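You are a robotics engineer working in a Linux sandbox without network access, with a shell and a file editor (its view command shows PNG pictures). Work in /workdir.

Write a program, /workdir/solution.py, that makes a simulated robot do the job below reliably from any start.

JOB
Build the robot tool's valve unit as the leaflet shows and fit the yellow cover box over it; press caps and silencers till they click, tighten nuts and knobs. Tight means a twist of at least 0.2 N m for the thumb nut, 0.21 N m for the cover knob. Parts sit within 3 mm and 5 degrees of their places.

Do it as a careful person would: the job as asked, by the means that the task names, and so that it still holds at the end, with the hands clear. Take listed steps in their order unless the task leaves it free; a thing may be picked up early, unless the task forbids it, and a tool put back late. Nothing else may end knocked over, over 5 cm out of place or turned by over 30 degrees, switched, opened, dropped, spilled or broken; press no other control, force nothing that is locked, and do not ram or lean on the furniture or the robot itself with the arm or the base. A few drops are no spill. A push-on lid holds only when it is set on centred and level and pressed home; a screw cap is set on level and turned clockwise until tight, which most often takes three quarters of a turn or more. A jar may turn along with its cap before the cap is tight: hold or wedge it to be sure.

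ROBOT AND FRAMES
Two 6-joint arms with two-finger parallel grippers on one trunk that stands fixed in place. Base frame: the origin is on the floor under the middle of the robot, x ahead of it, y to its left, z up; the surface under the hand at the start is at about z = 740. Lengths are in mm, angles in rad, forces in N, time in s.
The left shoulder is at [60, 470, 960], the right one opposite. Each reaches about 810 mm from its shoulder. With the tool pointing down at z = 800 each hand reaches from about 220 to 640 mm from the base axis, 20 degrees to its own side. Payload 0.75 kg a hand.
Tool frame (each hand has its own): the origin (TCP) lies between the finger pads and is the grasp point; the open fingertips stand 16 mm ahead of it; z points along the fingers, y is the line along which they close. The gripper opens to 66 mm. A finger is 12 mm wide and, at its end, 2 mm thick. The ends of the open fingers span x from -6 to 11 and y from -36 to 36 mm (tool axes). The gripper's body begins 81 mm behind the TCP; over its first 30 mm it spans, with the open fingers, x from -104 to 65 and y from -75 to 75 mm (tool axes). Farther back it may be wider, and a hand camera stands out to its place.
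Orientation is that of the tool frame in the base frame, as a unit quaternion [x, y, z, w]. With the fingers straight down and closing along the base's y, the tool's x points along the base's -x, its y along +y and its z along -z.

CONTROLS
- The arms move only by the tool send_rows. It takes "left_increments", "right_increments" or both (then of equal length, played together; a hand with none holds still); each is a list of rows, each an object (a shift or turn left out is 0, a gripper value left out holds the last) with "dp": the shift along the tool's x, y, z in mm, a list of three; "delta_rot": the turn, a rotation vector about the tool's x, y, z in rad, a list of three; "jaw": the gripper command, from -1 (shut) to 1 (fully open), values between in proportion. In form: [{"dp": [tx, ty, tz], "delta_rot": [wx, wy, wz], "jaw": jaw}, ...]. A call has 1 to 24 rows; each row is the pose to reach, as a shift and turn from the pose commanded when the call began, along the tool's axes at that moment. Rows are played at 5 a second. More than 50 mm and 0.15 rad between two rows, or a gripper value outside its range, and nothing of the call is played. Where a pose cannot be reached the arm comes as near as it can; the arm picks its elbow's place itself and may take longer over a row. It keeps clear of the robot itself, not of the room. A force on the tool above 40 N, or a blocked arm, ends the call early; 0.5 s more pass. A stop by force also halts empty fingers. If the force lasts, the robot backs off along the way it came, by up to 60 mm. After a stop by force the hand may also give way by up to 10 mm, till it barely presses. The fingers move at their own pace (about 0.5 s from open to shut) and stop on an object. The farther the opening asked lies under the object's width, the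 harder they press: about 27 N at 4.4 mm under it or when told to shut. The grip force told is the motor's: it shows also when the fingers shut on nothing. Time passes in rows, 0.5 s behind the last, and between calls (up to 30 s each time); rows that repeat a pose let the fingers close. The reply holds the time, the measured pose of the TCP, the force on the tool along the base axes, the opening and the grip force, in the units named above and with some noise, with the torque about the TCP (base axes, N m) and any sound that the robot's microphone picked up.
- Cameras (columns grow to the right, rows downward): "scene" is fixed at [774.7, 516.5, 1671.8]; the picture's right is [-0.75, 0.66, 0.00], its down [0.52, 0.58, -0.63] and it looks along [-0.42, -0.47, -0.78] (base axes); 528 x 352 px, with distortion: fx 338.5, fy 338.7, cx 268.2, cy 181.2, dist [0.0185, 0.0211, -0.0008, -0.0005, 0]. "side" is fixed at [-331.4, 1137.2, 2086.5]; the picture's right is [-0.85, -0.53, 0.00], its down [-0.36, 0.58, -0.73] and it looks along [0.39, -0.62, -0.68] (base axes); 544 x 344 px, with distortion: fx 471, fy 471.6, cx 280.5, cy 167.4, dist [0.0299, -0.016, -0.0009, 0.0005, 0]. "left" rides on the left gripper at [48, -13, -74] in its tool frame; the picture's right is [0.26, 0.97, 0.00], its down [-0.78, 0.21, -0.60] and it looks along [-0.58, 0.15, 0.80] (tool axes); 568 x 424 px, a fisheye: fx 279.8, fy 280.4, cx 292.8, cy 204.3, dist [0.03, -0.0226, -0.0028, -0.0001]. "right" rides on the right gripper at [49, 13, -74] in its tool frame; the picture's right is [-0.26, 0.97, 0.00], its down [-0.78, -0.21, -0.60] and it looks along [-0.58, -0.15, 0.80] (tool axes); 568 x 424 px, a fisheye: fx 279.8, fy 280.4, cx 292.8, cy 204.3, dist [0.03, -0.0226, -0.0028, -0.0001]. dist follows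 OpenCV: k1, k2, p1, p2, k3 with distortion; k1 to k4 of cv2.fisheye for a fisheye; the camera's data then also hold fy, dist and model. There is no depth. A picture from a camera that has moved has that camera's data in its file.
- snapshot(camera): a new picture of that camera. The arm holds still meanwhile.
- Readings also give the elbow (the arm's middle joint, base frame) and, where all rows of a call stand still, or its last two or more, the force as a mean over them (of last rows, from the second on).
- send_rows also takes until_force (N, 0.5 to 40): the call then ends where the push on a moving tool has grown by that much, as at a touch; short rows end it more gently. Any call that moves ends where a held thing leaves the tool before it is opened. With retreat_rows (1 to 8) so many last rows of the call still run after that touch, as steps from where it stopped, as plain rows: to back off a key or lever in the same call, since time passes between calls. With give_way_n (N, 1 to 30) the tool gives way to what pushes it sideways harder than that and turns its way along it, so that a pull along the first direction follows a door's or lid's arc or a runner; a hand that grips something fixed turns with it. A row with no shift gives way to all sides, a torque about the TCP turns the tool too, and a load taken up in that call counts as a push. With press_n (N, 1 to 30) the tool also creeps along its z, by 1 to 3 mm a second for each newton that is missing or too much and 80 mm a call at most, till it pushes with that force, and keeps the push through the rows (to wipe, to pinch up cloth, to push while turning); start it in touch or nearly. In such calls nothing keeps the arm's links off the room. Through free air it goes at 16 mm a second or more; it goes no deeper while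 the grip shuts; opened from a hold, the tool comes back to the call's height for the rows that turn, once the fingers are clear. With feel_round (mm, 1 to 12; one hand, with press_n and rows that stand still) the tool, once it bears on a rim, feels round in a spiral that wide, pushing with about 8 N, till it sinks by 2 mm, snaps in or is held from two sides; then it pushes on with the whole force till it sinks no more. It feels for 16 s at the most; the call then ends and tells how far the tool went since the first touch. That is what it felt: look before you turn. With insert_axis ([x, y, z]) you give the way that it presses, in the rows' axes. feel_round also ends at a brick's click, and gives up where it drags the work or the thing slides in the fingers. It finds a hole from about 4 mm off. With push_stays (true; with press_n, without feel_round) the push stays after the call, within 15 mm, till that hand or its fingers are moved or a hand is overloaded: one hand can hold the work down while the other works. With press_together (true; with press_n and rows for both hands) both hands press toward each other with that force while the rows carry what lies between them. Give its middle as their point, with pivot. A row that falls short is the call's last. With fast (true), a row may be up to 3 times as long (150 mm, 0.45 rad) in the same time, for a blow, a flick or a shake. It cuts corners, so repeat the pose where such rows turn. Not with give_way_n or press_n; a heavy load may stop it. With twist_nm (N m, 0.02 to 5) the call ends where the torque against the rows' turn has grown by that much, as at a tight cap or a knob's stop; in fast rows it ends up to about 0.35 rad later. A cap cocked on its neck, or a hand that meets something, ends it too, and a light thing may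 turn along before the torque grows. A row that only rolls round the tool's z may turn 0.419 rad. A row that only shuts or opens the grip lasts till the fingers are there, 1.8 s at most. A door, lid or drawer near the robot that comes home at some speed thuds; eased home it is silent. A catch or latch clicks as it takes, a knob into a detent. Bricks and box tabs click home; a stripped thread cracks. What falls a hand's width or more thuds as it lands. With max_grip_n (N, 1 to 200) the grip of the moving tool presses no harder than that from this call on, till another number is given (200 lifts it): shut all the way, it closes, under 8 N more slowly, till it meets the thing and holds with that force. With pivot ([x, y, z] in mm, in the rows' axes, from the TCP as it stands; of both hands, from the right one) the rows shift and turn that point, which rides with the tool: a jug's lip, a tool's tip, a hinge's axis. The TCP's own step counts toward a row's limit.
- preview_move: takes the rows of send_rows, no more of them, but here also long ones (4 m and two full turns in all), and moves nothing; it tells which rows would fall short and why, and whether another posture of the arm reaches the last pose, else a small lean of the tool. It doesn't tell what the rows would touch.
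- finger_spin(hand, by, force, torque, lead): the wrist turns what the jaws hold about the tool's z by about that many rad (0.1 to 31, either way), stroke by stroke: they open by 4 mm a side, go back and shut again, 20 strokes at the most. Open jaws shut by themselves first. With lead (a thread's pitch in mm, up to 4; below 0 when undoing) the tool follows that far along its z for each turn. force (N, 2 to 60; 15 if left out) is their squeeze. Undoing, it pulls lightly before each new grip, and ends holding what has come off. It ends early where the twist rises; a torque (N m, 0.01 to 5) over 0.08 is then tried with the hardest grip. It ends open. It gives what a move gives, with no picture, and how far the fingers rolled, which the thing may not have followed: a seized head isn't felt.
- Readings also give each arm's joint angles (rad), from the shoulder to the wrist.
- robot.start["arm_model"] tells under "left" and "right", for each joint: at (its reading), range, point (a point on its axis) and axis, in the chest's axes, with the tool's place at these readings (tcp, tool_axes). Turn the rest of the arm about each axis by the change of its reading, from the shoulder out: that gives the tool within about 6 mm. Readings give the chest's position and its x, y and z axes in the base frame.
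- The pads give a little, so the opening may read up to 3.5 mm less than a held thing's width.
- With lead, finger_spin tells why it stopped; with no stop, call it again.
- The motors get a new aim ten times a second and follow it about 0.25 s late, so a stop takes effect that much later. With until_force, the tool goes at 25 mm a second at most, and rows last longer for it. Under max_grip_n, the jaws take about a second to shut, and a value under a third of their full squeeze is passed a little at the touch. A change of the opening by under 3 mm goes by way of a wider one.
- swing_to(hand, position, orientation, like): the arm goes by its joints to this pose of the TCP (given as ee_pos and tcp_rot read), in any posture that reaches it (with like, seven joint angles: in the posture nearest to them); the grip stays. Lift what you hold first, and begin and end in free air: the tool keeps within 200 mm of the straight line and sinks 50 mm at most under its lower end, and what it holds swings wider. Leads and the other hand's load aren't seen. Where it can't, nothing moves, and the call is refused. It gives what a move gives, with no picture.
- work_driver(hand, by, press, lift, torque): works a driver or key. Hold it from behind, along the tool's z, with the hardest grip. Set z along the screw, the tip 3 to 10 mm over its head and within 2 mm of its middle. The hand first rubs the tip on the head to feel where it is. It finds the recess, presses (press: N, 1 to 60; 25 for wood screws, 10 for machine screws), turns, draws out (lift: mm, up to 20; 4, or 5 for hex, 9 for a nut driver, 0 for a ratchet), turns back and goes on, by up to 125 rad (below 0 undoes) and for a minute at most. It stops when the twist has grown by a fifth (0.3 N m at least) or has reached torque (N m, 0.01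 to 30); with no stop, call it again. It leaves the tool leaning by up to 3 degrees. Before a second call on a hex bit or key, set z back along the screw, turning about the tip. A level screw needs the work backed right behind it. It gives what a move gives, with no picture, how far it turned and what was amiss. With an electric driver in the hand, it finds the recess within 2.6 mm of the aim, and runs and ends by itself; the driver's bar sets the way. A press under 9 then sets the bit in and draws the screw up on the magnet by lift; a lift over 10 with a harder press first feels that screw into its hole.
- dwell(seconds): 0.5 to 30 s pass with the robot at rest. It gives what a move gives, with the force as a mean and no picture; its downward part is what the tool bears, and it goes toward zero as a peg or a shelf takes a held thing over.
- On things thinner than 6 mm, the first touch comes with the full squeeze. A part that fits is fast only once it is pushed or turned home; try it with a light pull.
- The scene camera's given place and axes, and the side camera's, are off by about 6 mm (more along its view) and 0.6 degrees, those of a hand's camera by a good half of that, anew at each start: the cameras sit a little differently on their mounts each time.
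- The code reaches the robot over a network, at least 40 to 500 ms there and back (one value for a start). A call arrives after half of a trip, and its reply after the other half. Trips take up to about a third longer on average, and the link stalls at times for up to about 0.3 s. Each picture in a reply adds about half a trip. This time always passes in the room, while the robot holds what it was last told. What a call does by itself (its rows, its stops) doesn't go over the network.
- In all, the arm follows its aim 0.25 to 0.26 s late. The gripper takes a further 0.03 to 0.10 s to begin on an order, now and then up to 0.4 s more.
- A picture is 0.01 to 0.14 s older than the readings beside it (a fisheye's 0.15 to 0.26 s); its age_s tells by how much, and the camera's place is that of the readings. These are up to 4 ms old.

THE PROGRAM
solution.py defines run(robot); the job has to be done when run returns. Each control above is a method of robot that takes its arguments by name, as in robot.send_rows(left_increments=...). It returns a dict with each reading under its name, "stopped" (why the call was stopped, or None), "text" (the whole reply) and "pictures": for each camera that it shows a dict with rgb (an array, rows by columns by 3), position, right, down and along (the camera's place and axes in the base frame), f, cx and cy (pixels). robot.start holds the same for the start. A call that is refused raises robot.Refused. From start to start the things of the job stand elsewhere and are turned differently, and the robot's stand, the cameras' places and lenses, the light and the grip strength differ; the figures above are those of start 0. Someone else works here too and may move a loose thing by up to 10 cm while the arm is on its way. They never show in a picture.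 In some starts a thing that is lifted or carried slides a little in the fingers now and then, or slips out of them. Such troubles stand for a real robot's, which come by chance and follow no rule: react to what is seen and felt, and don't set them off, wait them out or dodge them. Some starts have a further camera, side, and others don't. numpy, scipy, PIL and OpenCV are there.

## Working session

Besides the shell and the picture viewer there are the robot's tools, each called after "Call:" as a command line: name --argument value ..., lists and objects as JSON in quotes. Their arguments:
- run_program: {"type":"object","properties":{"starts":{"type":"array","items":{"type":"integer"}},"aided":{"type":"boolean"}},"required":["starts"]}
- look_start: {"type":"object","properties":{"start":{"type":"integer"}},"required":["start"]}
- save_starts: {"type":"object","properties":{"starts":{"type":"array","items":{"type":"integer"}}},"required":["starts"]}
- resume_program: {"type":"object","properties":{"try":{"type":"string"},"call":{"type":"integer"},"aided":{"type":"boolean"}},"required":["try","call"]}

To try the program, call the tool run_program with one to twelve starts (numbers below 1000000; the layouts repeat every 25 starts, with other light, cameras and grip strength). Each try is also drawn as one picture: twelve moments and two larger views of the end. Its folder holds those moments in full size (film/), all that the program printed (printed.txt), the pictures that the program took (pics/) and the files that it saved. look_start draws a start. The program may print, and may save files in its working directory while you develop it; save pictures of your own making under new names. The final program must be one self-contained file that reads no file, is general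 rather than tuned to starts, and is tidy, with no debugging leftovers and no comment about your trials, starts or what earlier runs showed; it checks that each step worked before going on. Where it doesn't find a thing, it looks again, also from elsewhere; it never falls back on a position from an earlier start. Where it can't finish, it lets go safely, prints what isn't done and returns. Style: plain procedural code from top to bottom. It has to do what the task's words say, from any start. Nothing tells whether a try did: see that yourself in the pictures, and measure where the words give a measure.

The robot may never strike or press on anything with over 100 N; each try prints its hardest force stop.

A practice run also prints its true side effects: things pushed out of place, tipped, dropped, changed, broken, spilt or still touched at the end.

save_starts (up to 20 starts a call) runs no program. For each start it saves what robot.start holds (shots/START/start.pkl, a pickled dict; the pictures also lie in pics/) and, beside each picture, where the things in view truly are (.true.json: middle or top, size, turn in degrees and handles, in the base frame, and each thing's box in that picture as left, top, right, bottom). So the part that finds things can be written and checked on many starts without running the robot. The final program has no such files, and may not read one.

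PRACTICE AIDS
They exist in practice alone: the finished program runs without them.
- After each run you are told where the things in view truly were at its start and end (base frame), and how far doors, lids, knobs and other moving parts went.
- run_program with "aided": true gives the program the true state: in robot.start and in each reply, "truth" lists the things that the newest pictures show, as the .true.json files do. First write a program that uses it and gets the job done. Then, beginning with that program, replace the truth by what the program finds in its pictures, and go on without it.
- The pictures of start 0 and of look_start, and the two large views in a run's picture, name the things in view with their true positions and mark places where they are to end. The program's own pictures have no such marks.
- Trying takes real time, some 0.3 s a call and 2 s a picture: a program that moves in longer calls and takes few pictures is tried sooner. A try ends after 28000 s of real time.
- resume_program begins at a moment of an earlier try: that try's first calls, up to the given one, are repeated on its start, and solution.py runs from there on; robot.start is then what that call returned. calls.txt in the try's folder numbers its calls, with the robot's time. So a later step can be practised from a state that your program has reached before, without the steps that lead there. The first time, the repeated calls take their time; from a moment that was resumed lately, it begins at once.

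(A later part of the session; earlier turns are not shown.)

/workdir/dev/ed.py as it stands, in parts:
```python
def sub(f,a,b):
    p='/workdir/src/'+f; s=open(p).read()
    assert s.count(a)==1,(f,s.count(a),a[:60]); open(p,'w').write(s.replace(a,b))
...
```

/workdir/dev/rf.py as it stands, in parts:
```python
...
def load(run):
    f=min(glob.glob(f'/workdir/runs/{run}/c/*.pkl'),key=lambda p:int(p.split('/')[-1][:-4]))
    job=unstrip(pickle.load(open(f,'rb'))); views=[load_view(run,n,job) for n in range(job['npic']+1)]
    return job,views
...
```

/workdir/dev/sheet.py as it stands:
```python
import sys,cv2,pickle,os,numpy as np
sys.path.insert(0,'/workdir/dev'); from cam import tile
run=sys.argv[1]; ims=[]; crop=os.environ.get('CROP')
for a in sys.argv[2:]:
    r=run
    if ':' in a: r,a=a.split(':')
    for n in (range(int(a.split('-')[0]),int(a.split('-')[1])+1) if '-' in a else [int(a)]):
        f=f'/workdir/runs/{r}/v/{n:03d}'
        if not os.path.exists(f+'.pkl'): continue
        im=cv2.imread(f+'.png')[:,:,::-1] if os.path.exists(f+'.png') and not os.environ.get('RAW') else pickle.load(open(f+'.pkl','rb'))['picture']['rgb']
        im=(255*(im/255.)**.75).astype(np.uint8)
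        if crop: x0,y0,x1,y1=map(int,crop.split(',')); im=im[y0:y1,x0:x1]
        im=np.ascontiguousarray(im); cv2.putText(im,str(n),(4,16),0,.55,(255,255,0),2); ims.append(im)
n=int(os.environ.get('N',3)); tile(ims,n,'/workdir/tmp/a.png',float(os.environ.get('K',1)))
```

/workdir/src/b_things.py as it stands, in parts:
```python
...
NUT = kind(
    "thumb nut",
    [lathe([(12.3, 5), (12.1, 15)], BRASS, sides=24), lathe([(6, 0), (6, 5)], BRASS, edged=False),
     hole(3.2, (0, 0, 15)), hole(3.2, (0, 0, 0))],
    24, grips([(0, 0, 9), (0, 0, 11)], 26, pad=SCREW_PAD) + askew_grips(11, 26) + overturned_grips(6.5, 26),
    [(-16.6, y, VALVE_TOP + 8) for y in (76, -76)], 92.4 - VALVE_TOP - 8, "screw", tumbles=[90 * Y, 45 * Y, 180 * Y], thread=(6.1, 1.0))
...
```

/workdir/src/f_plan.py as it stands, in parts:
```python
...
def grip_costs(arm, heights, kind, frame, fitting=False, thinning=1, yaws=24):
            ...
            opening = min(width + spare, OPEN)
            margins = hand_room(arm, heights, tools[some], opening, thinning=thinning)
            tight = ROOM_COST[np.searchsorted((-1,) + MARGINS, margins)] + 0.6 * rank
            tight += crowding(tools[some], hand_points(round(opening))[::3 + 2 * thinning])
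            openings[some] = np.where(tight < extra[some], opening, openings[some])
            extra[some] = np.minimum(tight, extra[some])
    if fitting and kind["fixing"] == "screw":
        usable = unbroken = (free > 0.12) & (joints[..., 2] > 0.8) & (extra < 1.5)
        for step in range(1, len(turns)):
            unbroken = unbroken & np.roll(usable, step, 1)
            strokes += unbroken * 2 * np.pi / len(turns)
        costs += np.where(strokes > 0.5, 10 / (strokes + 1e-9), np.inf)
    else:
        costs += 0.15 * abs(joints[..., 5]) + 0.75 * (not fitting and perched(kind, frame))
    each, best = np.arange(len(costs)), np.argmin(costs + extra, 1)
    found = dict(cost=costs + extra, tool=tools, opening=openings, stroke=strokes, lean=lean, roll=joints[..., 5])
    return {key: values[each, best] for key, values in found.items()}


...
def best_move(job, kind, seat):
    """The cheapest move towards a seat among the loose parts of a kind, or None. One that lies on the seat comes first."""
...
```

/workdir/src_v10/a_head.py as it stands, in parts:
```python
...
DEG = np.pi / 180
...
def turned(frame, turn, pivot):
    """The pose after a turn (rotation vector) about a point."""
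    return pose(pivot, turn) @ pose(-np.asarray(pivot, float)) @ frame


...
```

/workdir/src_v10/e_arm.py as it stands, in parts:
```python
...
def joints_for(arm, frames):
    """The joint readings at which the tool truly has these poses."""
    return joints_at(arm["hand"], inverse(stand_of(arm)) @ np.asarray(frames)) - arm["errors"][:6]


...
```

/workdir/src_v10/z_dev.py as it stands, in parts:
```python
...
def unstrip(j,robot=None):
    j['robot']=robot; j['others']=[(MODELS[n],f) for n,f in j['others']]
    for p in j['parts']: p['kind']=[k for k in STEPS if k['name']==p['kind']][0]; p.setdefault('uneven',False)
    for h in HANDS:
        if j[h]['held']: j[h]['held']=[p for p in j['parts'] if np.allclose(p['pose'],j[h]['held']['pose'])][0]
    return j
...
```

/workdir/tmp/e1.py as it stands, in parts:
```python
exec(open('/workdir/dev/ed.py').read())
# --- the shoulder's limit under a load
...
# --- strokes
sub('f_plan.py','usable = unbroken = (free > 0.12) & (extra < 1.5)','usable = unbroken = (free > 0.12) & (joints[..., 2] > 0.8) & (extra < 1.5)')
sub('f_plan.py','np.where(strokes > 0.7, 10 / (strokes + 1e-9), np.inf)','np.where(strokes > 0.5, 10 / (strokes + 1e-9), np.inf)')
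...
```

```bash
cd /workdir && sed -n 332,400p runs/039_start758/trace.txt | cut -c1-200; grep -n "   stroke" runs/039_start758/trace.txt | head -40 | cut -c1-80
```

```text
== plan clamp bar right cost 3.7 final w 18 tilt 16>16 [291. 121. 752.] [415. -51. 816.] 34.0 28.0 stroke 0
  #198 t=422 l 24 travel/travel [ 367.7  449.9 1022.4] off [ 77.7 -50.1  12.4] 15.1 deg F [10. -2.  2.] Tz 0.03 w 64.0 g 0.1   
  #199 t=424 l  5 travel/travel [ 288.8  500.1 1010.6] off [-1.2  0.1  0.6] 0.4 deg F [9. 1. 2.] Tz -0.01 w 64.0 g 0.0   
  #200 t=430 r 24 pick/travel [352.4   1.9 885.1] off [ 74.9 -78.5  53.1] 10.0 deg F [ -7. -11.   0.] Tz -0.02 w 64.4 g 0.1   
  #201 t=431 r  5 pick/travel [272.9  83.8 837.6] off [-4.6  3.4  5.6] 0.7 deg F [ -2. -10.   2.] Tz -0.03 w 64.4 g 0.1   
  #202 picture 42 right
   fit clamp bar 0.89 99 [ 0.42  0.57  0.18  0.01 -0.    0.08] [0.25 0.35 0.71 0.35 0.39 0.14]
   fit clamp bar 0.89 99 [ 0.42  0.57  0.18  0.01 -0.    0.08] [0.25 0.35 0.71 0.35 0.39 0.14]
   fit clamp bar 0.89 best
   support 2.87 6552.0
  #203 t=435 r 10 pick/come_down [290.9 103.7 791.8] off [ 4.6 -2.5  0.3] 0.5 deg F [-0. -0.  4.] Tz 0.01 w 34.2 g 0.1   
  #204 t=436 r  4 pick/come_down [289.  103.6 787.6] off [ 2.7 -2.6 -3.9] 0.5 deg F [-0. -3.  1.] Tz 0.03 w 34.2 g 0.2   
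  #205 t=438 r  4 pick/come_down [289.2 107.2 794.6] off [2.9 1.  3. ] 0.5 deg F [0. 2. 4.] Tz 0.0 w 34.2 g 0.1   
  #206 t=439 r  4 pick/come_down [287.5 105.2 790. ] off [ 1.2 -1.  -1.6] 0.2 deg F [ -5. -14.   2.] Tz -0.04 w 34.2 g 0.0   
  #207 t=441 r  3 make_move/pick [286.9 105.5 770.7] off [ 0.6 -0.7  0.2] 0.3 deg F [-2. -4.  5.] Tz 0.0 w 34.2 g 0.0   
  #208 t=442 r  1 ke_move/pick/set_fingers [286.7 105.1 769.5] off [ 0.4 -1.1 -1. ] 0.4 deg F [-2. -8.  4.] Tz 0.0 w 17.7 g 29.1   
  #209 t=443 r  3 pick/rise [286.2 104.  793.7] off [-0.5 -1.1 -5.8] 0.6 deg F [  2.   6. -10.] Tz -0.03 w 17.7 g 29.2   
  #210 t=448 r 18 put/travel [417.8 -71.3 873.6] off [ 2.6 -3.7 -1. ] 0.3 deg F [-1. -0.  3.] Tz 0.03 w 17.7 g 28.8   
  #211 t=449 r  2 put/seat_part [414.3 -65.4 861.9] off [-0.9  2.3 -0. ] 0.2 deg F [1. 0. 3.] Tz 0.11 w 17.7 g 28.4   
  #212 picture 43 right
   fit clamp bar 0.89 90 [-0.18  0.48 -0.06  0.02 -0.25 -0.05] [0.21 0.19 0.72 1.08 0.39 0.34]
   fixture 0.72 260 [-0.04 -0.06  0.07 -0.03  0.01 -0.01] [0.39 0.46 0.34 0.18 0.11 0.09]
  #213 t=451 r  4 seat_part/come_down [414.5 -67.6 853.5] off [-1.2  0.3  0.1] 0.2 deg F [1. 0. 4.] Tz 0.09 w 17.7 g 28.6   
  #214 t=452 r  4 seat_part/come_down [416.4 -67.9 852.9] off [ 0.7 -0.  -0.5] 0.3 deg F [1. 1. 2.] Tz 0.07 w 17.7 g 28.6   
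  #215 t=454 r  5 push_in/lower [414.8 -69.4 841.6] off [-0.9 -1.5 -3.3] 0.6 deg F [-5. -4.  4.] Tz -0.02 w 17.7 g 29.1   
   left [-0.87 -1.52  7.15]
  #216 t=456 r  4 push_in/lower [415.1 -69.  833.3] off [-0.6 -1.1 -1.2] 0.4 deg F [-4. -3.  6.] Tz -0.08 w 17.7 g 28.6   
   left [-0.63 -1.13 -1.23]
  #217 t=457 r  1 put/let_go/set_fingers [413.4 -68.9 833. ] off [-2.3 -1.  -1.5] 0.7 deg F [5. 4. 9.] Tz -0.01 w 27.0 g 0.0   
  #218 t=458 r  3 let_go/rise [414.4 -68.5 868.5] off [1.1 0.4 0.6] 0.2 deg F [ 2.  1. -7.] Tz -0.09 w 27.6 g 0.1   
  #219 picture 44 right
   fixture 0.71 290 [ 0.08 -0.03 -0.01 -0.04  0.04 -0.02] [0.39 0.42 0.33 0.15 0.1  0.09]
   fit clamp bar 0.93 81 [-0.55  0.3   0.17 -0.53 -0.02 -0.03] [0.28 2.9  1.2  1.06 3.44 0.2 ]
CHECKPOINT 219 cpu 27 real 359
== plan thumb nut left cost 8.3 final w 26 tilt 35>35 [ 270. -167.  740.] [415.  25. 824.] 42.0 36.0 stroke 135
  #220 t=466 r 22 travel/travel [ 289.9 -499.9 1009.8] off [-0.1  0.1 -0.2] 0.1 deg F [ 8. -1.  1.] Tz -0.03 w 27.6 g 0.0   
  #221 t=471 l 24 pick/travel [385.8 -38.3 891.9] off [115.9 122.5  98.9] 23.1 deg F [-9. 12.  1.] Tz -0.11 w 64.0 g 0.0   
  #222 t=474 l 10 pick/travel [ 264.1 -162.9  795.6] off [-5.7 -2.2  2.6] 0.5 deg F [-1. -1.  4.] Tz -0.14 w 64.0 g 0.1   
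  #223 picture 45 left
   fit thumb nut 0.78 26 [ 0.51  0.89 -0.2   0.   -0.    0.  ] [0.24 0.23 1.12 0.4  0.4  0.06]
   fit thumb nut 0.78 26 [ 0.51  0.89 -0.2   0.   -0.    0.  ] [0.24 0.23 1.12 0.4  0.4  0.06]
   fit thumb nut 0.78 best
   support 2.83 2106.0
  #224 t=476 l  5 pick/come_down [ 268.6 -161.   780. ] off [-1.7 -1.2  1.2] 0.3 deg F [-7. 17.  6.] Tz -0.16 w 41.9 g 0.0   
  #225 t=478 l  4 pick/come_down [ 269.1 -160.4  779.7] off [-1.3 -0.6  0.9] 0.4 deg F [-2.  4.  3.] Tz -0.15 w 41.9 g 0.1   
  #226 t=479 l  4 make_move/pick [ 269.3 -160.2  757.8] off [-1.  -0.3  0. ] 0.2 deg F [-7. 17.  6.] Tz -0.12 w 41.9 g 0.1   
  #227 t=480 l  1 ke_move/pick/set_fingers [ 269.6 -160.3  758. ] off [-0.8 -0.5  0.2] 0.2 deg F [-6. 16.  5.] Tz -0.02 w 24.3 g 28.9   
  #228 t=482 l  3 pick/rise [ 268.8 -159.3  782.2] off [-0.9  1.  -5.8] 0.5 deg F [  7. -16.  -8.] Tz 0.1 w 24.3 g 28.9   
  #229 t=487 l 24 put/travel [320.2 -94.5 885. ] off [ -89.9 -116.5   11.7] 148.6 deg F [-6. 16. -1.] Tz 0.01 w 24.3 g 28.8   
  #230 t=493 l 24 put/travel [402.2  12.  903.7] off [-7.9 -9.9 30.4] 11.0 deg F [-10.  21.  -2.] Tz -0.15 w 24.3 g 29.2   
  #231 t=495 l  6 put/travel [408.9  20.9 871.1] off [-1.2 -1.  -2.1] 0.4 deg F [ 1. -3.  4.] Tz 0.21 w 24.3 g 29.0   
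  #232 t=496 l  2 put/seat_part [410.3  22.5 861.3] off [ 0.2  0.5 -0.2] 0.2 deg F [ 0. -0.  4.] Tz 0.14 w 24.3 g 29.0   
  #233 picture 46 left
   fit thumb nut 0.59 20 [ 0.08  0.27  0.08  0.08 -0.1   0.01] [0.47 0.31 0.85 1.19 2.78 1.2 ]
   fit thumb nut 0.58 20 [-0.08  0.37  0.34  0.16 -0.34  0.02] [0.74 0.45 1.51 1.95 6.57 1.99]
   fixture 0.74 402 [ 0.    0.51 -0.45  0.03 -0.03 -0.08] [0.4  0.35 0.25 0.1  0.1  0.08]
  #234 t=498 l  4 seat_part/come_down [409.6  22.3 853.1] off [-0.3 -0.4  0.6] 0.4 deg F [ 1. -4.  4.] Tz 0.19 w 24.3 g 28.8   
  #235 t=500 l  5 start_thread/lower [411.1  22.6 848.1] off [ 1.2 -0.1  1.1] 0.5 deg F [-6. 13.  8.] Tz -0.19 w 24.3 g 29.1   
   left [ 1.2  -0.11  6.52]
  #236 t=506 l 24 start_thread/stroke [417.1  31.7 848.8] off [-0.1  0.3  0.7] 96.2 deg F [-11.  10.   5.] Tz 0.12 w 24.3 g 28.9 {'twist_nm': 0.27}  
   rolled 7.6 narrower 0.0 False
  #237 t=508 l  3 start_thread/is_fast [416.7  31.5 848.8] off [-0.3 -0.2 -3. ] 0.3 deg F [  2.  -4. -21.] Tz 0.13 w 24.3 g 29.3   
   pulled up by 0.0 with 21
  #238 t=509 l  1 seat_part/start_thread [417.   31.6 848.8] off [ 0.3  0.1 -0. ] 0.2 deg F [10. -7. -1.] Tz -0.22 w 24.3 g 28.7   
  #239 t=511 l  1 t/screw_down/set_fingers [416.1  31.9 848.8] off [-0.6  0.4 -0. ] 0.3 deg F [-7.  5. -1.] Tz 0.24 w 36.4 g 0.2   
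  #240 t=513 l  6 screw_down/turn_back [408.7  21.7 852.5] off [-1.2 -0.6  0.5] 0.6 deg F [-7. 18.  1.] Tz -0.04 w 36.4 g 0.1 {'fast': True}  
  #241 t=514 l  4 screw_down/come_down [410.2  23.7 848.2] off [0.4 1.3 0.2] 0.5 deg F [ 1. -4.  3.] Tz 0.2 w 36.4 g 0.1   
  #242 t=516 l  1 t/screw_down/set_fingers [411.   22.5 847.9] off [ 1.2  0.2 -0.1] 0.2 deg F [-3.  7.  3.] Tz 0.04 w 24.9 g 29.4   
  #243 t=523 l 23 screw_down/stroke [417.5  31.4 848.3] off [ 0.6 -0.2  0.3] 96.4 deg F [-10.   8.   3.] Tz 0.24 w 24.6 g 29.1 {'twist_nm': 0.27}  
402:   stroke 0.82 True sunk 0.6 height 6.8
409:   stroke 0.82 False sunk 0.8 height 5.0
419:   stroke 0.82 True sunk 1.3 height 6.5
426:   stroke 0.82 False sunk 1.4 height 4.8
433:   stroke 0.82 False sunk 1.5 height 5.8
441:   stroke 0.82 False sunk 1.7 height 4.2
448:   stroke 0.82 True sunk 2.2 height 5.9
455:   stroke 0.82 False sunk 2.3 height 4.0
462:   stroke 0.82 False sunk 2.4 height 4.2
469:   stroke 0.82 False sunk 2.6 height 4.1
476:   stroke 0.82 False sunk 2.7 height 3.6
483:   stroke 0.82 False sunk 2.8 height 4.2
490:   stroke 0.82 False sunk 2.9 height 3.9
497:   stroke 0.82 False sunk 3.1 height 4.4
504:   stroke 0.82 False sunk 3.2 height 3.5
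512:   stroke 0.82 True sunk 3.7 height 4.5
520:   stroke 0.82 False sunk 3.8 height 4.3
529:   stroke 0.82 False sunk 4.0 height 4.3
536:   stroke 0.82 True sunk 4.5 height 3.9
544:   stroke 0.82 False sunk 4.6 height 4.0
551:   stroke 0.82 False sunk 4.7 height 4.0
558:   stroke 0.82 True sunk 5.2 height 3.7
565:   stroke 1.20 False sunk 5.4 height 0.8
623:   stroke 5.50 False sunk 1.7 height 4.9
631:   stroke 5.50 False sunk 2.6 height 1.2
639:   stroke 5.50 False sunk 3.5 height 2.0
647:   stroke 5.50 False sunk 4.4 height 1.4
655:   stroke 5.50 False sunk 5.2 height 0.6
662:   stroke 2.51 False sunk 5.6 height -0.0
669:   stroke 1.20 False sunk 5.8 height -0.9
677:   stroke 1.20 False sunk 6.0 height 1.3
685:   stroke 1.20 False sunk 6.2 height -0.1
693:   stroke 0.76 True sunk 6.3 height -0.8
702:   stroke 0.11 True sunk 6.4 height 0.9
716:   stroke 1.31 False sunk 5.6 height 0.5
723:   stroke 1.20 False sunk 5.8 height -0.9
730:   stroke 1.20 False sunk 6.0 height -0.8
737:   stroke 0.44 True sunk 6.1 height -0.8
746:   stroke 0.44 True sunk 6.2 height -0.3
```

```bash
cd /workdir && sed -n 140,284p src/e_arm.py; sed -n 400,412p runs/039_start758/trace.txt | cut -c1-200;  sed -n 556,622p runs/039_start758/trace.txt | cut -c1-180
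```

```text
    read = read_pose(start, hand)
    return dict(hand=hand, joints=joints_at(hand, read), command=joints_at(hand, read), unsure=1.0,
                errors=np.zeros(len(ERROR_SPREAD)), mount=inverse(read) @ camera_pose(start["pictures"][hand]),
                sights=[], finger_sights=[], opening=OPEN, width=OPEN, held=None, table=None, parked=False)


def joint_play(joints):
    """How far the command has to lead each joint before its friction yields."""
    load = 0.55 * np.sin(joints[1] + 0.2) + 0.45 * np.sin(joints[1] + joints[2])
    return np.array([2.6, 3.5 + 11.5 * max(load, 0.2), 8.0, 3.3, 3.6, 3.2]) / 1000


def joint_give(arm, joints, push):
    """How far the command has to lead each joint for the tool to carry its load and push down with a force."""
    levers = (tool_at(arm["hand"], joints) - tool_at(arm["hand"], joints + 1e-4 * np.eye(6)))[:, 2, 3] / 1e-4
    return (push - OWN_WEIGHT - load_of(arm)) * levers / STIFFNESS


def note_readings(job, reply):
    for hand in HANDS:
        job[hand].update(joints=joints_at(hand, read_pose(reply, hand)), width=reply[hand + "_width"])
    for sound in re.findall("snap|pop", reply["text"].partition("heard:")[2]):
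        job["clicked"] = sound == "snap"


def bend_elbow(job, arm):
    """Frees an elbow that has gone through straight, from where the hand cannot be drawn in: up, round to the front, and in."""
    for posture in ((arm["joints"][0], 0.8, STRAIGHT_ELBOW), (0, 0.8, STRAIGHT_ELBOW), (0, 0.4, 1.0)):
        command = np.r_[posture, arm["joints"][3:]]
        goal = tool_at(arm["hand"], command)
        with contextlib.suppress(job["robot"].Refused):
            reply = job["robot"].swing_to(hand=arm["hand"], position=goal[:3, 3].tolist(), like=np.insert(command, 2, 0).tolist(),
                                          orientation=Rotation.from_matrix(goal[:3, :3]).as_quat().tolist())
            arm.update(command=command, unsure=1.0)
            note_readings(job, reply)
            trace_call(job, arm, reply, "ELBOW %s" % reply[arm["hand"] + "_joint angles"], 0)  # DEV


def send(job, arm, steps, **options):
    """Plays rows with one hand and notes where the arms have got to."""
    rows = [dict(dp=step[:3, 3].tolist(), delta_rot=turn_of(step).tolist(), jaw=2 * arm["opening"] / OPEN - 1) for step in steps]
    reply = job["robot"].send_rows(**{arm["hand"] + "_increments": rows}, **options)
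    note_readings(job, reply)
    trace_call(job, arm, reply, options, len(rows))  # DEV
    reply["short"] = bool(reply["stopped"]) or "out of reach" in reply["text"]
    if reply["short"]:
        arm.update(command=arm["joints"] + (0 if reply["stopped"] else joint_give(arm, arm["joints"], 0)),
                   unsure=0.5 if "torque grew" in reply["text"] else 5.0)
    if reply[arm["hand"] + "_joint angles"][3] < STRAIGHT_ELBOW:
        reply["short"] = True
        bend_elbow(job, arm)
    if arm["held"] and arm["opening"] == 0 and arm["width"] < arm["held"]["width"] - 4.5:
        raise Slipped
    return reply


def set_fingers(job, arm, opening):
    arm["opening"] = opening
    arm["side"] = np.zeros(6)  # DEV
    send(job, arm, [np.eye(4)])


def rows_between(hand, start, aim, most_turn):
    """Joint angles from a start on to an aim, in steps that one row each can take."""
    for count in itertools.count(1):
        joints = np.linspace(start, aim, count + 1)
        frames = tool_at(hand, joints)
        steps = gaps(np.linalg.inv(frames[:-1]) @ frames[1:]).reshape(-1, 2, 3)
        if (np.linalg.norm(steps, axis=2) < (45, most_turn)).all() and abs(aim - start).max() < 0.7 * count:
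            return list(joints[1:])


def play(job, arm, path, opening=None, push=None, **options):
    """Sends the tool along true poses, leading each joint by its play so that it keeps to them.

    push: with how many N it bears down, at all poses or at each. Without it the tool is taken to end in
    free air, and where the joints come to rest there tells how far the command has drifted.
    """
    hand, start = arm["hand"], arm["joints"]
    goals = np.clip(np.unwrap(np.vstack([start, joints_for(arm, path)]), axis=0)[1:], JOINT_LOW - 0.03, JOINT_HIGH)
    arm["opening"] = arm["opening"] if opening is None else opening
    arm["goal"] = path[-1]  # DEV
    last, side, commands = start + joint_give(arm, start, 0), np.zeros(6), [arm["command"]]
    for joints, force in zip(goals, np.broadcast_to(0 if push is None else push, len(path))):
        bent = joints + joint_give(arm, joints, force)
        side, last = np.clip(side + (bent - last) / 0.001, -1, 1), bent
        commands += rows_between(hand, commands[-1], bent + side * joint_play(joints), 0.38 if options.get("fast") else 0.135)
    text = ""
    for first in range(0, len(commands) - 1, 24):
        some = np.array(commands[first:first + 25])
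        arm["command"] = some[-1]
        arm["side"] = side * (push is None) * (first + 25 >= len(commands))  # DEV
        reply = send(job, arm, inverse(tool_at(hand, some[0])) @ tool_at(hand, some[1:]), **options)
        text += reply["text"]
        if reply["short"]:
            return dict(reply, text=text)
    arm["unsure"] += 0.03 + (length(goals[-1] - start) / 0.6) ** 2
    if push is None:
        arm["unsure"] /= 1 + arm["unsure"]
        arm["command"] = arm["command"] - arm["unsure"] * np.clip(goals[-1] - arm["joints"], -0.06, 0.06) * (abs(side) > 0.9)
    return dict(reply, text=text)


def between(arm, start, goal, pace=32.0):
    """Poses on the way to a goal, with all joints turning evenly."""
    ends = joints_for(arm, [start, goal])
    fine = tool_of(arm, np.linspace(*ends, 21))
    steps = gaps(np.linalg.inv(fine[:-1]) @ fine[1:]).reshape(-1, 2, 3)
    count = int(20 * (np.linalg.norm(steps, axis=2) / (pace, 0.11)).max()) + 1
    return list(tool_of(arm, np.linspace(*ends, count + 1)[1:]))


def straight(start, goal, pace):
    """Poses on the straight line to a goal nearby."""
    shift, turn = goal[:3, 3] - start[:3, 3], turn_of(goal @ inverse(start))
    count = int(max(length(shift) / pace, length(turn) / 0.08)) + 1
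    return [shifted(turned(start, share * turn, start[:3, 3]), share * shift) for share in np.arange(1, count + 1) / count]


def within_reach(arm, frame, margin=0.04):
    """The pose drawn in or pushed out as far as it takes to be reached; the elbow keeps a wider margin than the other joints."""
    out = unit((frame[:3, 3] - SHOULDER[arm["hand"]]) * (1, 1, 0))
    shifts = sorted(range(-200, 120, 4), key=abs)
    frames = np.array([shifted(frame, out * shift) for shift in shifts])
    free = np.minimum(slack(arm, frames), (joints_for(arm, frames)[:, 2] - JOINT_LOW[2]) / 5)
    return frames[np.argmax(np.minimum(free, margin))]


def table_span(job):
    return np.maximum(job["fixture"][:2, 3] + TABLE_SPAN, (185, -np.inf))


def look(job, arm):
    """A new picture of a hand's camera, placed by the calibration."""
    picture = job["robot"].snapshot(camera=arm["hand"])["pictures"][arm["hand"]]
    arm["joints"] = joints_at(arm["hand"], camera_pose(picture) @ inverse(arm["mount"]))
    view = make_view(picture, tool_of(arm) @ mount_of(arm), table_span(job), arm["table"])
    view.update(joints=arm["joints"], hand=arm["hand"], width=arm["width"], other_joints=job[other_hand(arm["hand"])]["joints"])
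    arm["table"] = view["table"]
    trace_picture(job, arm, picture, view)  # DEV
    return view


def own_fingers(job, view):
    return fingers(round(view["width"])), view["pose"] @ inverse(mount_of(job[view["hand"]]))
  #243 t=523 l 23 screw_down/stroke [417.5  31.4 848.3] off [ 0.6 -0.2  0.3] 96.4 deg F [-10.   8.   3.] Tz 0.24 w 24.6 g 29.1 {'twist_nm': 0.27}  
   rolled 8.0 narrower 0.3 False
   stroke 0.82 True sunk 0.6 height 6.8
  #244 t=524 l  1 t/screw_down/set_fingers [418.2  31.7 847.7] off [ 1.2  0.1 -0.3] 96.3 deg F [0. 1. 4.] Tz -0.11 w 35.6 g 0.1   
  #245 t=526 l  6 screw_down/turn_back [409.8  22.4 852. ] off [-0.1  0.1  0.5] 0.2 deg F [-7. 16.  1.] Tz -0.07 w 35.6 g 0.0 {'fast': True}  
  #246 t=528 l  4 screw_down/come_down [410.1  22.6 846.9] off [ 0.3  0.2 -0.6] 0.4 deg F [-1. -0.  4.] Tz 0.09 w 35.6 g 0.1   
  #247 t=529 l  1 t/screw_down/set_fingers [410.4  22.2 846.5] off [ 0.6 -0.2 -1. ] 0.2 deg F [ 4. -9.  4.] Tz 0.24 w 24.7 g 29.1   
  #248 t=534 l 24 screw_down/stroke [415.5  30.3 846.5] off [-1.5 -1.3 -1. ] 96.1 deg F [-13.  10.   4.] Tz 0.24 w 24.1 g 29.0 {'twist_nm': 0.27}  
   rolled 6.4 narrower 0.6 False
   stroke 0.82 False sunk 0.8 height 5.0
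  #249 t=536 l  1 t/screw_down/set_fingers [414.6  28.8 848.3] off [-2.4 -2.8  0.8] 95.7 deg F [-4.  3.  1.] Tz 0.14 w 35.9 g 0.1   
  #250 t=538 l  6 screw_down/turn_back [409.   21.4 850.6] off [-0.9 -1.  -0.8] 0.3 deg F [-8. 16.  2.] Tz -0.07 w 36.4 g 0.1 {'fast': True}  
  #251 t=540 l  4 screw_down/come_down [411.1  23.5 847.8] off [1.3 1.2 0.5] 0.9 deg F [ 1. -4.  3.] Tz 0.17 w 36.4 g 0.0   
  #357 t=809 l 24 screw_down/stroke [417.   31.3 845.2] off [ 0.1 -0.3  1.8] 96.6 deg F [-12.  11.   6.] Tz 0.18 w 24.6 g 28.8 {'twist_nm': 0.27}  
   rolled 8.9 narrower 0.3 False
   stroke 0.82 True sunk 5.2 height 3.7
  #358 t=810 l  1 t/screw_down/set_fingers [416.4  30.  845.2] off [-0.6 -1.6  1.8] 96.8 deg F [-8.  6.  6.] Tz 0.07 w 35.8 g 0.0   
  #359 t=813 l  6 screw_down/turn_back [410.1  21.7 847.6] off [ 0.3 -0.7  0.7] 0.2 deg F [-7. 17.  1.] Tz -0.18 w 36.4 g 0.0 {'fast': True}  
  #360 t=814 l  4 screw_down/come_down [409.8  22.8 843.1] off [-0.   0.5  0.2] 0.2 deg F [ 2. -3.  3.] Tz 0.19 w 36.4 g 0.0   
  #361 t=815 l  1 t/screw_down/set_fingers [410.5  22.2 842.3] off [ 0.7 -0.2 -0.6] 0.4 deg F [ 4. -8.  5.] Tz 0.24 w 24.5 g 28.9   
  #362 t=818 l 11 screw_down/stroke [410.6  29.8 842.3] off [ 0.2  0.3 -0.6] 0.5 deg F [  8. -13.  -6.] Tz 0.07 w 24.4 g 28.7 {'twist_nm': 0.27}  
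   rolled 0.7 narrower 0.1 False
   stroke 1.20 False sunk 5.4 height 0.8
  #363 t=820 l  1 put/let_go/set_fingers [410.5  30.  842.2] off [ 0.1  0.5 -0.7] 0.4 deg F [-2.  4. -1.] Tz -0.17 w 35.7 g 0.0   
  #364 t=822 l  3 let_go/rise [409.5  30.  877.5] off [-1.   0.1  0.3] 0.4 deg F [-0. -0. -8.] Tz -0.15 w 35.7 g 0.1   
CHECKPOINT 364 cpu 29 real 609
== plan thumb nut right cost 2.5 final w 26 tilt 0>0 [ 555. -225.  740.] [ 415. -127.  824.] 42.0 36.0 stroke 315
  #365 t=828 l 24 travel/travel [407.1 409.  984.1] off [117.1 -91.  -25.9] 71.0 deg F [11. -3. -1.] Tz -0.04 w 35.7 g 0.1   
  #366 t=831 l 13 travel/travel [ 288.9  498.7 1011.8] off [-1.1 -1.3  1.8] 0.4 deg F [9. 0. 2.] Tz -0.06 w 35.7 g 0.0   
  #367 t=836 r 21 pick/travel [ 553.6 -221.7  796.7] off [-1.9  3.4  1.7] 0.4 deg F [1. 1. 5.] Tz 0.0 w 66.0 g 0.1   
  #368 picture 47 right
   fit thumb nut 0.84 34 [-0.44 -0.19  0.07  0.01 -0.   -0.  ] [0.42 0.23 1.01 0.4  0.4  0.06]
   fit thumb nut 0.84 34 [-0.44 -0.19  0.07  0.01 -0.   -0.  ] [0.42 0.23 1.01 0.4  0.4  0.06]
   fit thumb nut 0.84 best
   support 2.94 2268.0
  #369 t=838 r  5 pick/come_down [ 555.9 -229.3  780.3] off [ 0.9 -4.  -0.8] 0.7 deg F [-4. -2.  4.] Tz -0.03 w 42.1 g 0.1   
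  #370 t=840 r  4 pick/come_down [ 557.  -223.9  782.6] off [1.9 1.5 1.5] 0.6 deg F [3. 2. 3.] Tz 0.0 w 42.1 g 0.1   
  #371 t=842 r  4 pick/come_down [ 554.7 -226.2  780.8] off [-0.3 -0.8 -0.3] 0.3 deg F [-6. -2.  4.] Tz 0.02 w 42.1 g 0.0   
  #372 t=843 r  3 make_move/pick [ 555.5 -225.4  760.7] off [0.4 0.  0.6] 0.4 deg F [-1.  0.  4.] Tz 0.06 w 42.1 g 0.1   
  #373 t=844 r  1 ke_move/pick/set_fingers [ 555.4 -225.5  760.1] off [ 0.3 -0.1  0. ] 0.5 deg F [-6. -3.  4.] Tz 0.04 w 24.2 g 29.0   
  #374 t=846 r  3 pick/rise [ 556.2 -225.   788.1] off [ 0.8  0.4 -2. ] 0.1 deg F [ 5.  3. -8.] Tz 0.03 w 23.2 g 26.0   
  #375 t=851 r 24 put/travel [ 472.5 -155.3  909.6] off [ 57.6 -28.1  33.7] 68.1 deg F [17. 14. -2.] Tz -0.04 w 23.2 g 26.2   
  #376 t=855 r 15 put/travel [ 414.6 -126.9  876.1] off [-0.3  0.3  0.3] 0.5 deg F [1. 2. 4.] Tz 0.05 w 23.2 g 25.7   
  #377 t=856 r  2 put/seat_part [ 415.5 -128.1  864.6] off [ 0.6 -0.9  0.6] 0.4 deg F [1. 1. 4.] Tz 0.04 w 23.2 g 26.1   
  #378 picture 48 right
   fit thumb nut 0.65 25 [-0.89  0.19 -0.74  0.07 -0.27 -0.03] [0.55 0.27 0.78 1.14 2.34 1.2 ]
   fixture 0.77 305 [-0.39  0.72 -0.21 -0.03  0.04  0.08] [0.38 0.45 0.42 0.12 0.16 0.09]
  #379 t=858 r  5 seat_part/come_down [ 415.2 -126.5  854.4] off [ 0.1 -0.4 -0.2] 0.2 deg F [2. 1. 3.] Tz -0.02 w 23.2 g 26.6   
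  #380 t=860 r  4 start_thread/lower [ 416.1 -125.9  852.7] off [1.1 0.1 3.6] 0.5 deg F [-3. -2. 14.] Tz 0.01 w 23.2 g 25.8   
   left [1.05 0.14 8.98]
  #381 t=866 r 24 start_thread/stroke [ 416.4 -128.   852.8] off [ 1.7 -2.   0.1] 150.6 deg F [6. 7. 2.] Tz 0.02 w 23.2 g 25.7 {'twist_nm': 0.27}  
  #382 t=871 r 22 start_thread/stroke [ 415.1 -126.1  852.7] off [ 0.4 -0.2  0. ] 0.2 deg F [ 4.  4. -1.] Tz -0.03 w 23.2 g 25.9 {'twist_nm': 0.27}  
   rolled 0.7 narrower 0.0 False
  #383 t=872 r  3 start_thread/is_fast [ 419.2 -122.2  866.2] off [ 4.   3.9 10.6] 1.5 deg F [ 2.  2. -8.] Tz -0.01 w 23.2 g 26.2   
   pulled up by 13.6 with 8
  #384 t=873 r  1 start_thread/set_fingers [ 419.3 -122.1  866.6] off [ 4.1  4.  10.9] 1.7 deg F [ 2.  2. -8.] Tz 0.01 w 23.2 g 25.6   
  #385 t=877 r 17 start_thread/turn_back [ 414.9 -125.7  859.2] off [-0.2  0.4 -1.5] 0.3 deg F [ 8.  8. -2.] Tz -0.01 w 23.2 g 26.4 {'fast': True}  
  #386 t=878 r  1 put/seat_part [ 415.2 -128.5  859.5] off [-0.3 -1.9 -3.8] 0.5 deg F [12. 12. -5.] Tz -0.01 w 23.2 g 26.6   
  #387 picture 49 right
   fit thumb nut 0.34 17 [-0.26  0.11 -0.22  0.03  0.09 -0.01] [0.56 0.29 0.92 1.17 2.49 1.2 ]
   fit thumb nut 0.84 36 [-1.48  0.53 -0.88 -0.02 -1.11 -0.11] [0.78 0.26 1.2  1.69 2.5  1.99]
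   fixture 0.75 257 [-0.32 -0.34 -0.3  -0.06  0.01 -0.07] [0.39 0.45 0.43 0.12 0.17 0.1 ]
  #388 t=880 r  4 seat_part/come_down [ 415.8 -127.7  854.7] off [ 0.4 -1.2  0.4] 0.4 deg F [-4. -3.  2.] Tz -0.04 w 23.2 g 25.4   
  #389 t=882 r  4 seat_part/come_down [ 415.6 -125.4  856. ] off [0.2 1.1 1.7] 0.2 deg F [ 1. -1.  4.] Tz 0.01 w 23.2 g 25.6   
  #390 t=883 r  4 seat_part/come_down [ 415.6 -127.   854.2] off [ 0.2 -0.5 -0.2] 0.2 deg F [-2. -2.  2.] Tz -0.02 w 23.2 g 25.6   
  #391 t=885 r  4 start_thread/lower [ 417.1 -126.9  849.7] off [ 1.7 -0.4  0.9] 0.4 deg F [ 5.  5. 11.] Tz -0.03 w 23.1 g 25.4   
   left [ 1.75 -0.44  6.32]
  #392 t=890 r 24 start_thread/stroke [ 414.6 -129.   849. ] off [ 0.  -2.6 -0.7] 150.4 deg F [-3. -4.  4.] Tz -0.01 w 23.1 g 26.3 {'twist_nm': 0.27}  
  #393 t=896 r 22 start_thread/stroke [ 415.9 -126.3  848.9] off [ 1.3  0.1 -0.8] 0.3 deg F [10.  8. -4.] Tz 0.01 w 23.1 g 26.1 {'twist_nm': 0.27}  
   rolled 0.7 narrower 0.0 False
  #394 t=897 r  3 start_thread/is_fast [ 415.8 -126.3  849.2] off [-0.1 -0.  -2.7] 0.1 deg F [ -2.  -2. -22.] Tz 0.05 w 23.2 g 26.6   
   pulled up by 0.3 with 22
  #395 t=898 r  1 seat_part/start_thread [ 415.9 -126.3  849.2] off [0.1 0.  0. ] 0.0 deg F [-3. -2. -4.] Tz -0.09 w 23.1 g 25.7   
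  #396 t=899 r  1 t/screw_down/set_fingers [ 416.  -126.2  849.3] off [0.2 0.1 0.1] 0.0 deg F [-2. -3. -2.] Tz 0.0 w 35.9 g 0.0   
  #397 t=903 r 17 screw_down/turn_back [ 415.3 -126.7  854.6] off [0.4 0.8 1.4] 0.2 deg F [ -8. -10.   0.] Tz -0.02 w 35.9 g 0.1 {'fast': True}  
  #398 t=905 r  4 screw_down/come_down [ 415.6 -127.3  850.9] off [0.8 0.1 1.7] 0.5 deg F [1. 0. 5.] Tz -0.03 w 35.9 g 0.1   
  #399 t=906 r  1 t/screw_down/set_fingers [ 415.6 -127.8  849.6] off [ 0.7 -0.4  0.4] 0.4 deg F [-1. -1.  5.] Tz 0.05 w 23.0 g 29.7   
  #400 t=913 r 24 screw_down/stroke [ 415.4 -128.   849.2] off [ 0.6 -0.5  0. ] 150.5 deg F [-0. -2. -1.] Tz 0.02 w 23.0 g 28.7 {'twist_nm': 0.27}  
  #401 t=918 r 22 screw_down/stroke [ 415.3 -128.   848.6] off [ 0.5 -0.6 -0.6] 0.2 deg F [-5. -6.  2.] Tz -0.01 w 23.0 g 28.2 {'twist_nm': 0.27}  
   rolled 0.3 narrower 0.0 False
```

```bash
cd /workdir && python dev/sheet.py 039_start758 44-51
```

```text
(no output)
```

View /workdir/tmp/a.png

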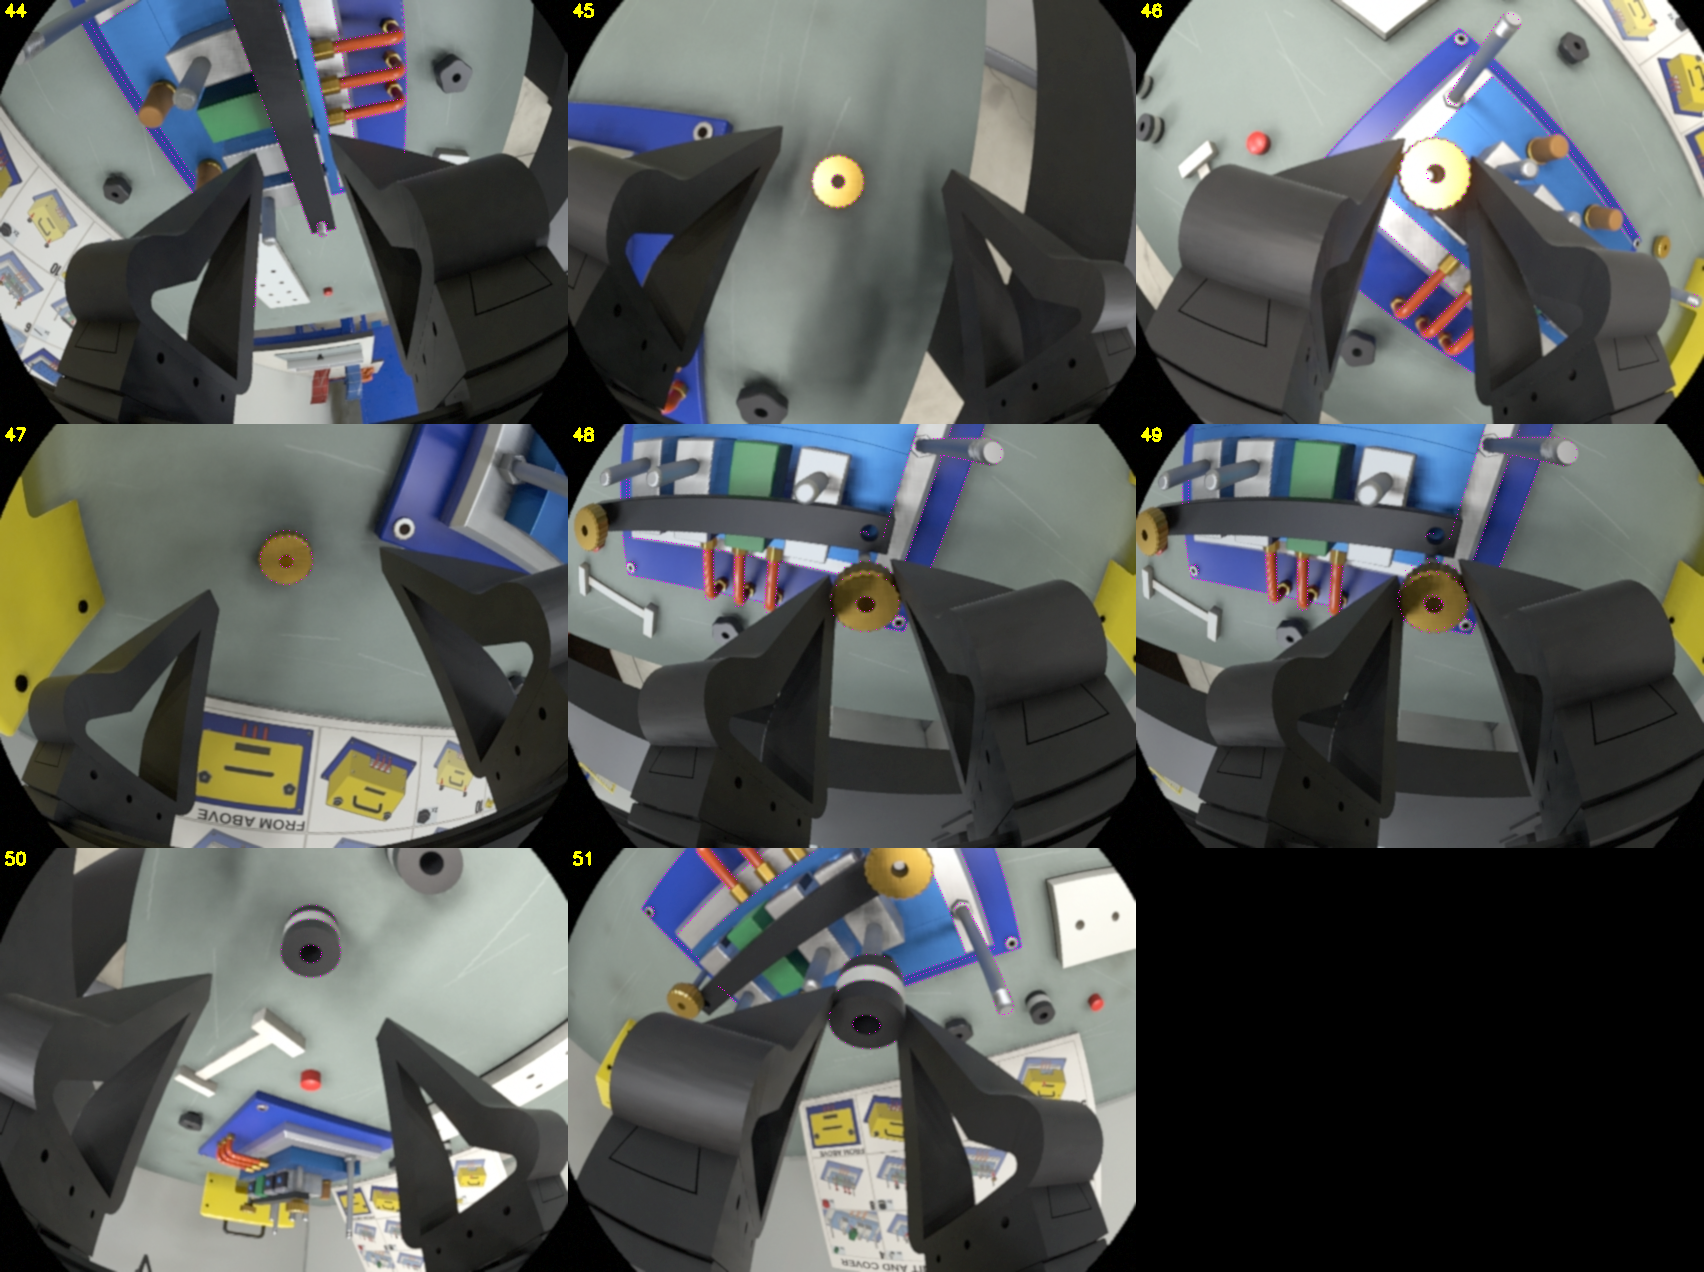

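```bash
cd /workdir && cat > dev/t96.py <<'EOF'
import sys; sys.path.insert(0,'/workdir/dev')
from rf import *
job=unstrip(pickle.load(open('/workdir/runs/039_start758/c/219.pkl','rb')))
m=best_move(job,NUT,NUT['seats'][0]); print(m['arm']['hand'],m['cost'],m['stroke']/DEG,m['final'])
st=m['seat']@m['grip']
print(joints_for(m['arm'],np.array([turned(st,-Z*a,m['seat'][:3,3]) for a in np.arange(0,m['stroke']+.01,15*DEG)])))
EOF
python dev/t96.py; cat > tmp/e.py <<'EOF'
exec(open('/workdir/dev/ed.py').read())
sub('f_plan.py',"""        for step in range(1, len(turns)):
            unbroken = unbroken & np.roll(usable, step, 1)
""","""        smooth = abs(joints - np.roll(joints, -1, 1)).max(-1) < 0.7
        for step in range(1, len(turns)):
            unbroken = unbroken & np.roll(usable & smooth, step, 1)
""")
EOF
python tmp/e.py; python dev/build.py; python dev/t96.py; grep -n "clamp bar" runs/039_start767/trace.txt | cut -c1-200
```

```text
left 8.329768431206968 135.0 True
[[-1.12  0.94  0.91  0.67  1.38  1.35]
 [-1.12  0.81  1.17  0.72  1.13  1.48]
 [-1.1   0.71  1.36  0.75  0.9   1.64]
 [-1.06  0.64  1.5   0.75  0.68  1.86]
 [-1.01  0.59  1.6   0.65  0.48  2.19]
 [-0.94  0.56  1.65  0.3   0.35  2.78]
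 [-0.87  0.56  1.65 -0.26  0.35 -2.71]
 [-0.81  0.59  1.59 -0.58  0.5  -2.15]
 [-0.76  0.65  1.49 -0.66  0.71 -1.84]
 [-0.72  0.72  1.34 -0.66  0.93 -1.63]]
2207 lines
left 8.768425313938419 135.0 True
[[-1.1   0.93  0.91  0.58  1.37 -1.74]
 [-1.09  0.81  1.13  0.61  1.15 -1.57]
 [-1.07  0.72  1.31  0.62  0.94 -1.37]
 [-1.04  0.65  1.44  0.58  0.75 -1.12]
 [-0.99  0.6   1.52  0.46  0.59 -0.76]
 [-0.94  0.58  1.56  0.2   0.49 -0.26]
 [-0.88  0.58  1.56 -0.14  0.5   0.31]
 [-0.82  0.61  1.51 -0.39  0.6   0.8 ]
 [-0.78  0.66  1.42 -0.5   0.77  1.14]
 [-0.75  0.73  1.28 -0.53  0.96  1.39]]
75:part clamp bar       [249.6 254.3 756.4] yaw 18  mean 2.63 area 8082 share 0.86
353:== plan clamp bar left cost 4.1 final w 18 tilt 8>8 [250. 254. 752.] [412.  -3. 816.] 34.0 28.0 stroke 0
358:   fit clamp bar 0.87 100 [ 0.59  0.36  0.31 -0.05 -0.02 -0.23] [0.14 0.24 0.58 0.37 0.4  0.12]
359:   fit clamp bar 0.87 100 [ 0.59  0.36  0.31 -0.05 -0.02 -0.23] [0.14 0.24 0.58 0.37 0.4  0.12]
360:   fit clamp bar 0.87 best
370:   fit clamp bar 0.94 92 [-0.01 -0.58  0.27  0.    2.34  0.11] [0.93 0.15 0.63 1.12 0.51 0.18]
387:   fit clamp bar 0.32 40 [-0.23 -0.45  0.13  0.46 -0.22  0.23] [0.43 1.51 1.89 2.   4.41 0.38]
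388:== plan clamp bar right cost 3.7 final w 18 tilt 8>8 [412.  -4. 816.] [412.  -3. 816.] 34.0 28.0 stroke 0
394:   fit clamp bar 0.25 26 [ 2.64  2.29  0.07 -0.04  0.08 -0.02] [0.65 0.65 2.33 2.02 3.95 0.61]
395:   fit clamp bar 0.25 26 [ 2.64  2.29  0.07 -0.04  0.08 -0.02] [0.65 0.65 2.33 2.02 3.95 0.61]
396:   fit clamp bar 0.25 best
398:   LOST clamp bar [411.75  -3.7  744.41]
413:== plan clamp bar right cost 4.5 final w 18 tilt 0>0 [418.  -2. 815.] [412.  -3. 816.] 34.0 28.0 stroke 0
416:   fit clamp bar 0.88 93 [-0.71 -0.69  0.49  0.06  0.    0.03] [0.16 0.41 0.77 0.36 0.4  0.14]
417:   fit clamp bar 0.88 93 [-0.71 -0.69  0.49  0.06  0.    0.03] [0.16 0.41 0.77 0.36 0.4  0.14]
418:   fit clamp bar 0.88 best
430:   fit clamp bar 0.80 74 [ 0.02 -0.8  -0.87  0.03 -0.08 -0.25] [0.91 0.21 0.73 1.16 0.54 0.17]
442:   fit clamp bar 0.89 99 [-0.89 -0.46  1.38 -1.12 -0.61 -0.05] [0.28 0.42 0.97 0.81 3.44 0.18]
```

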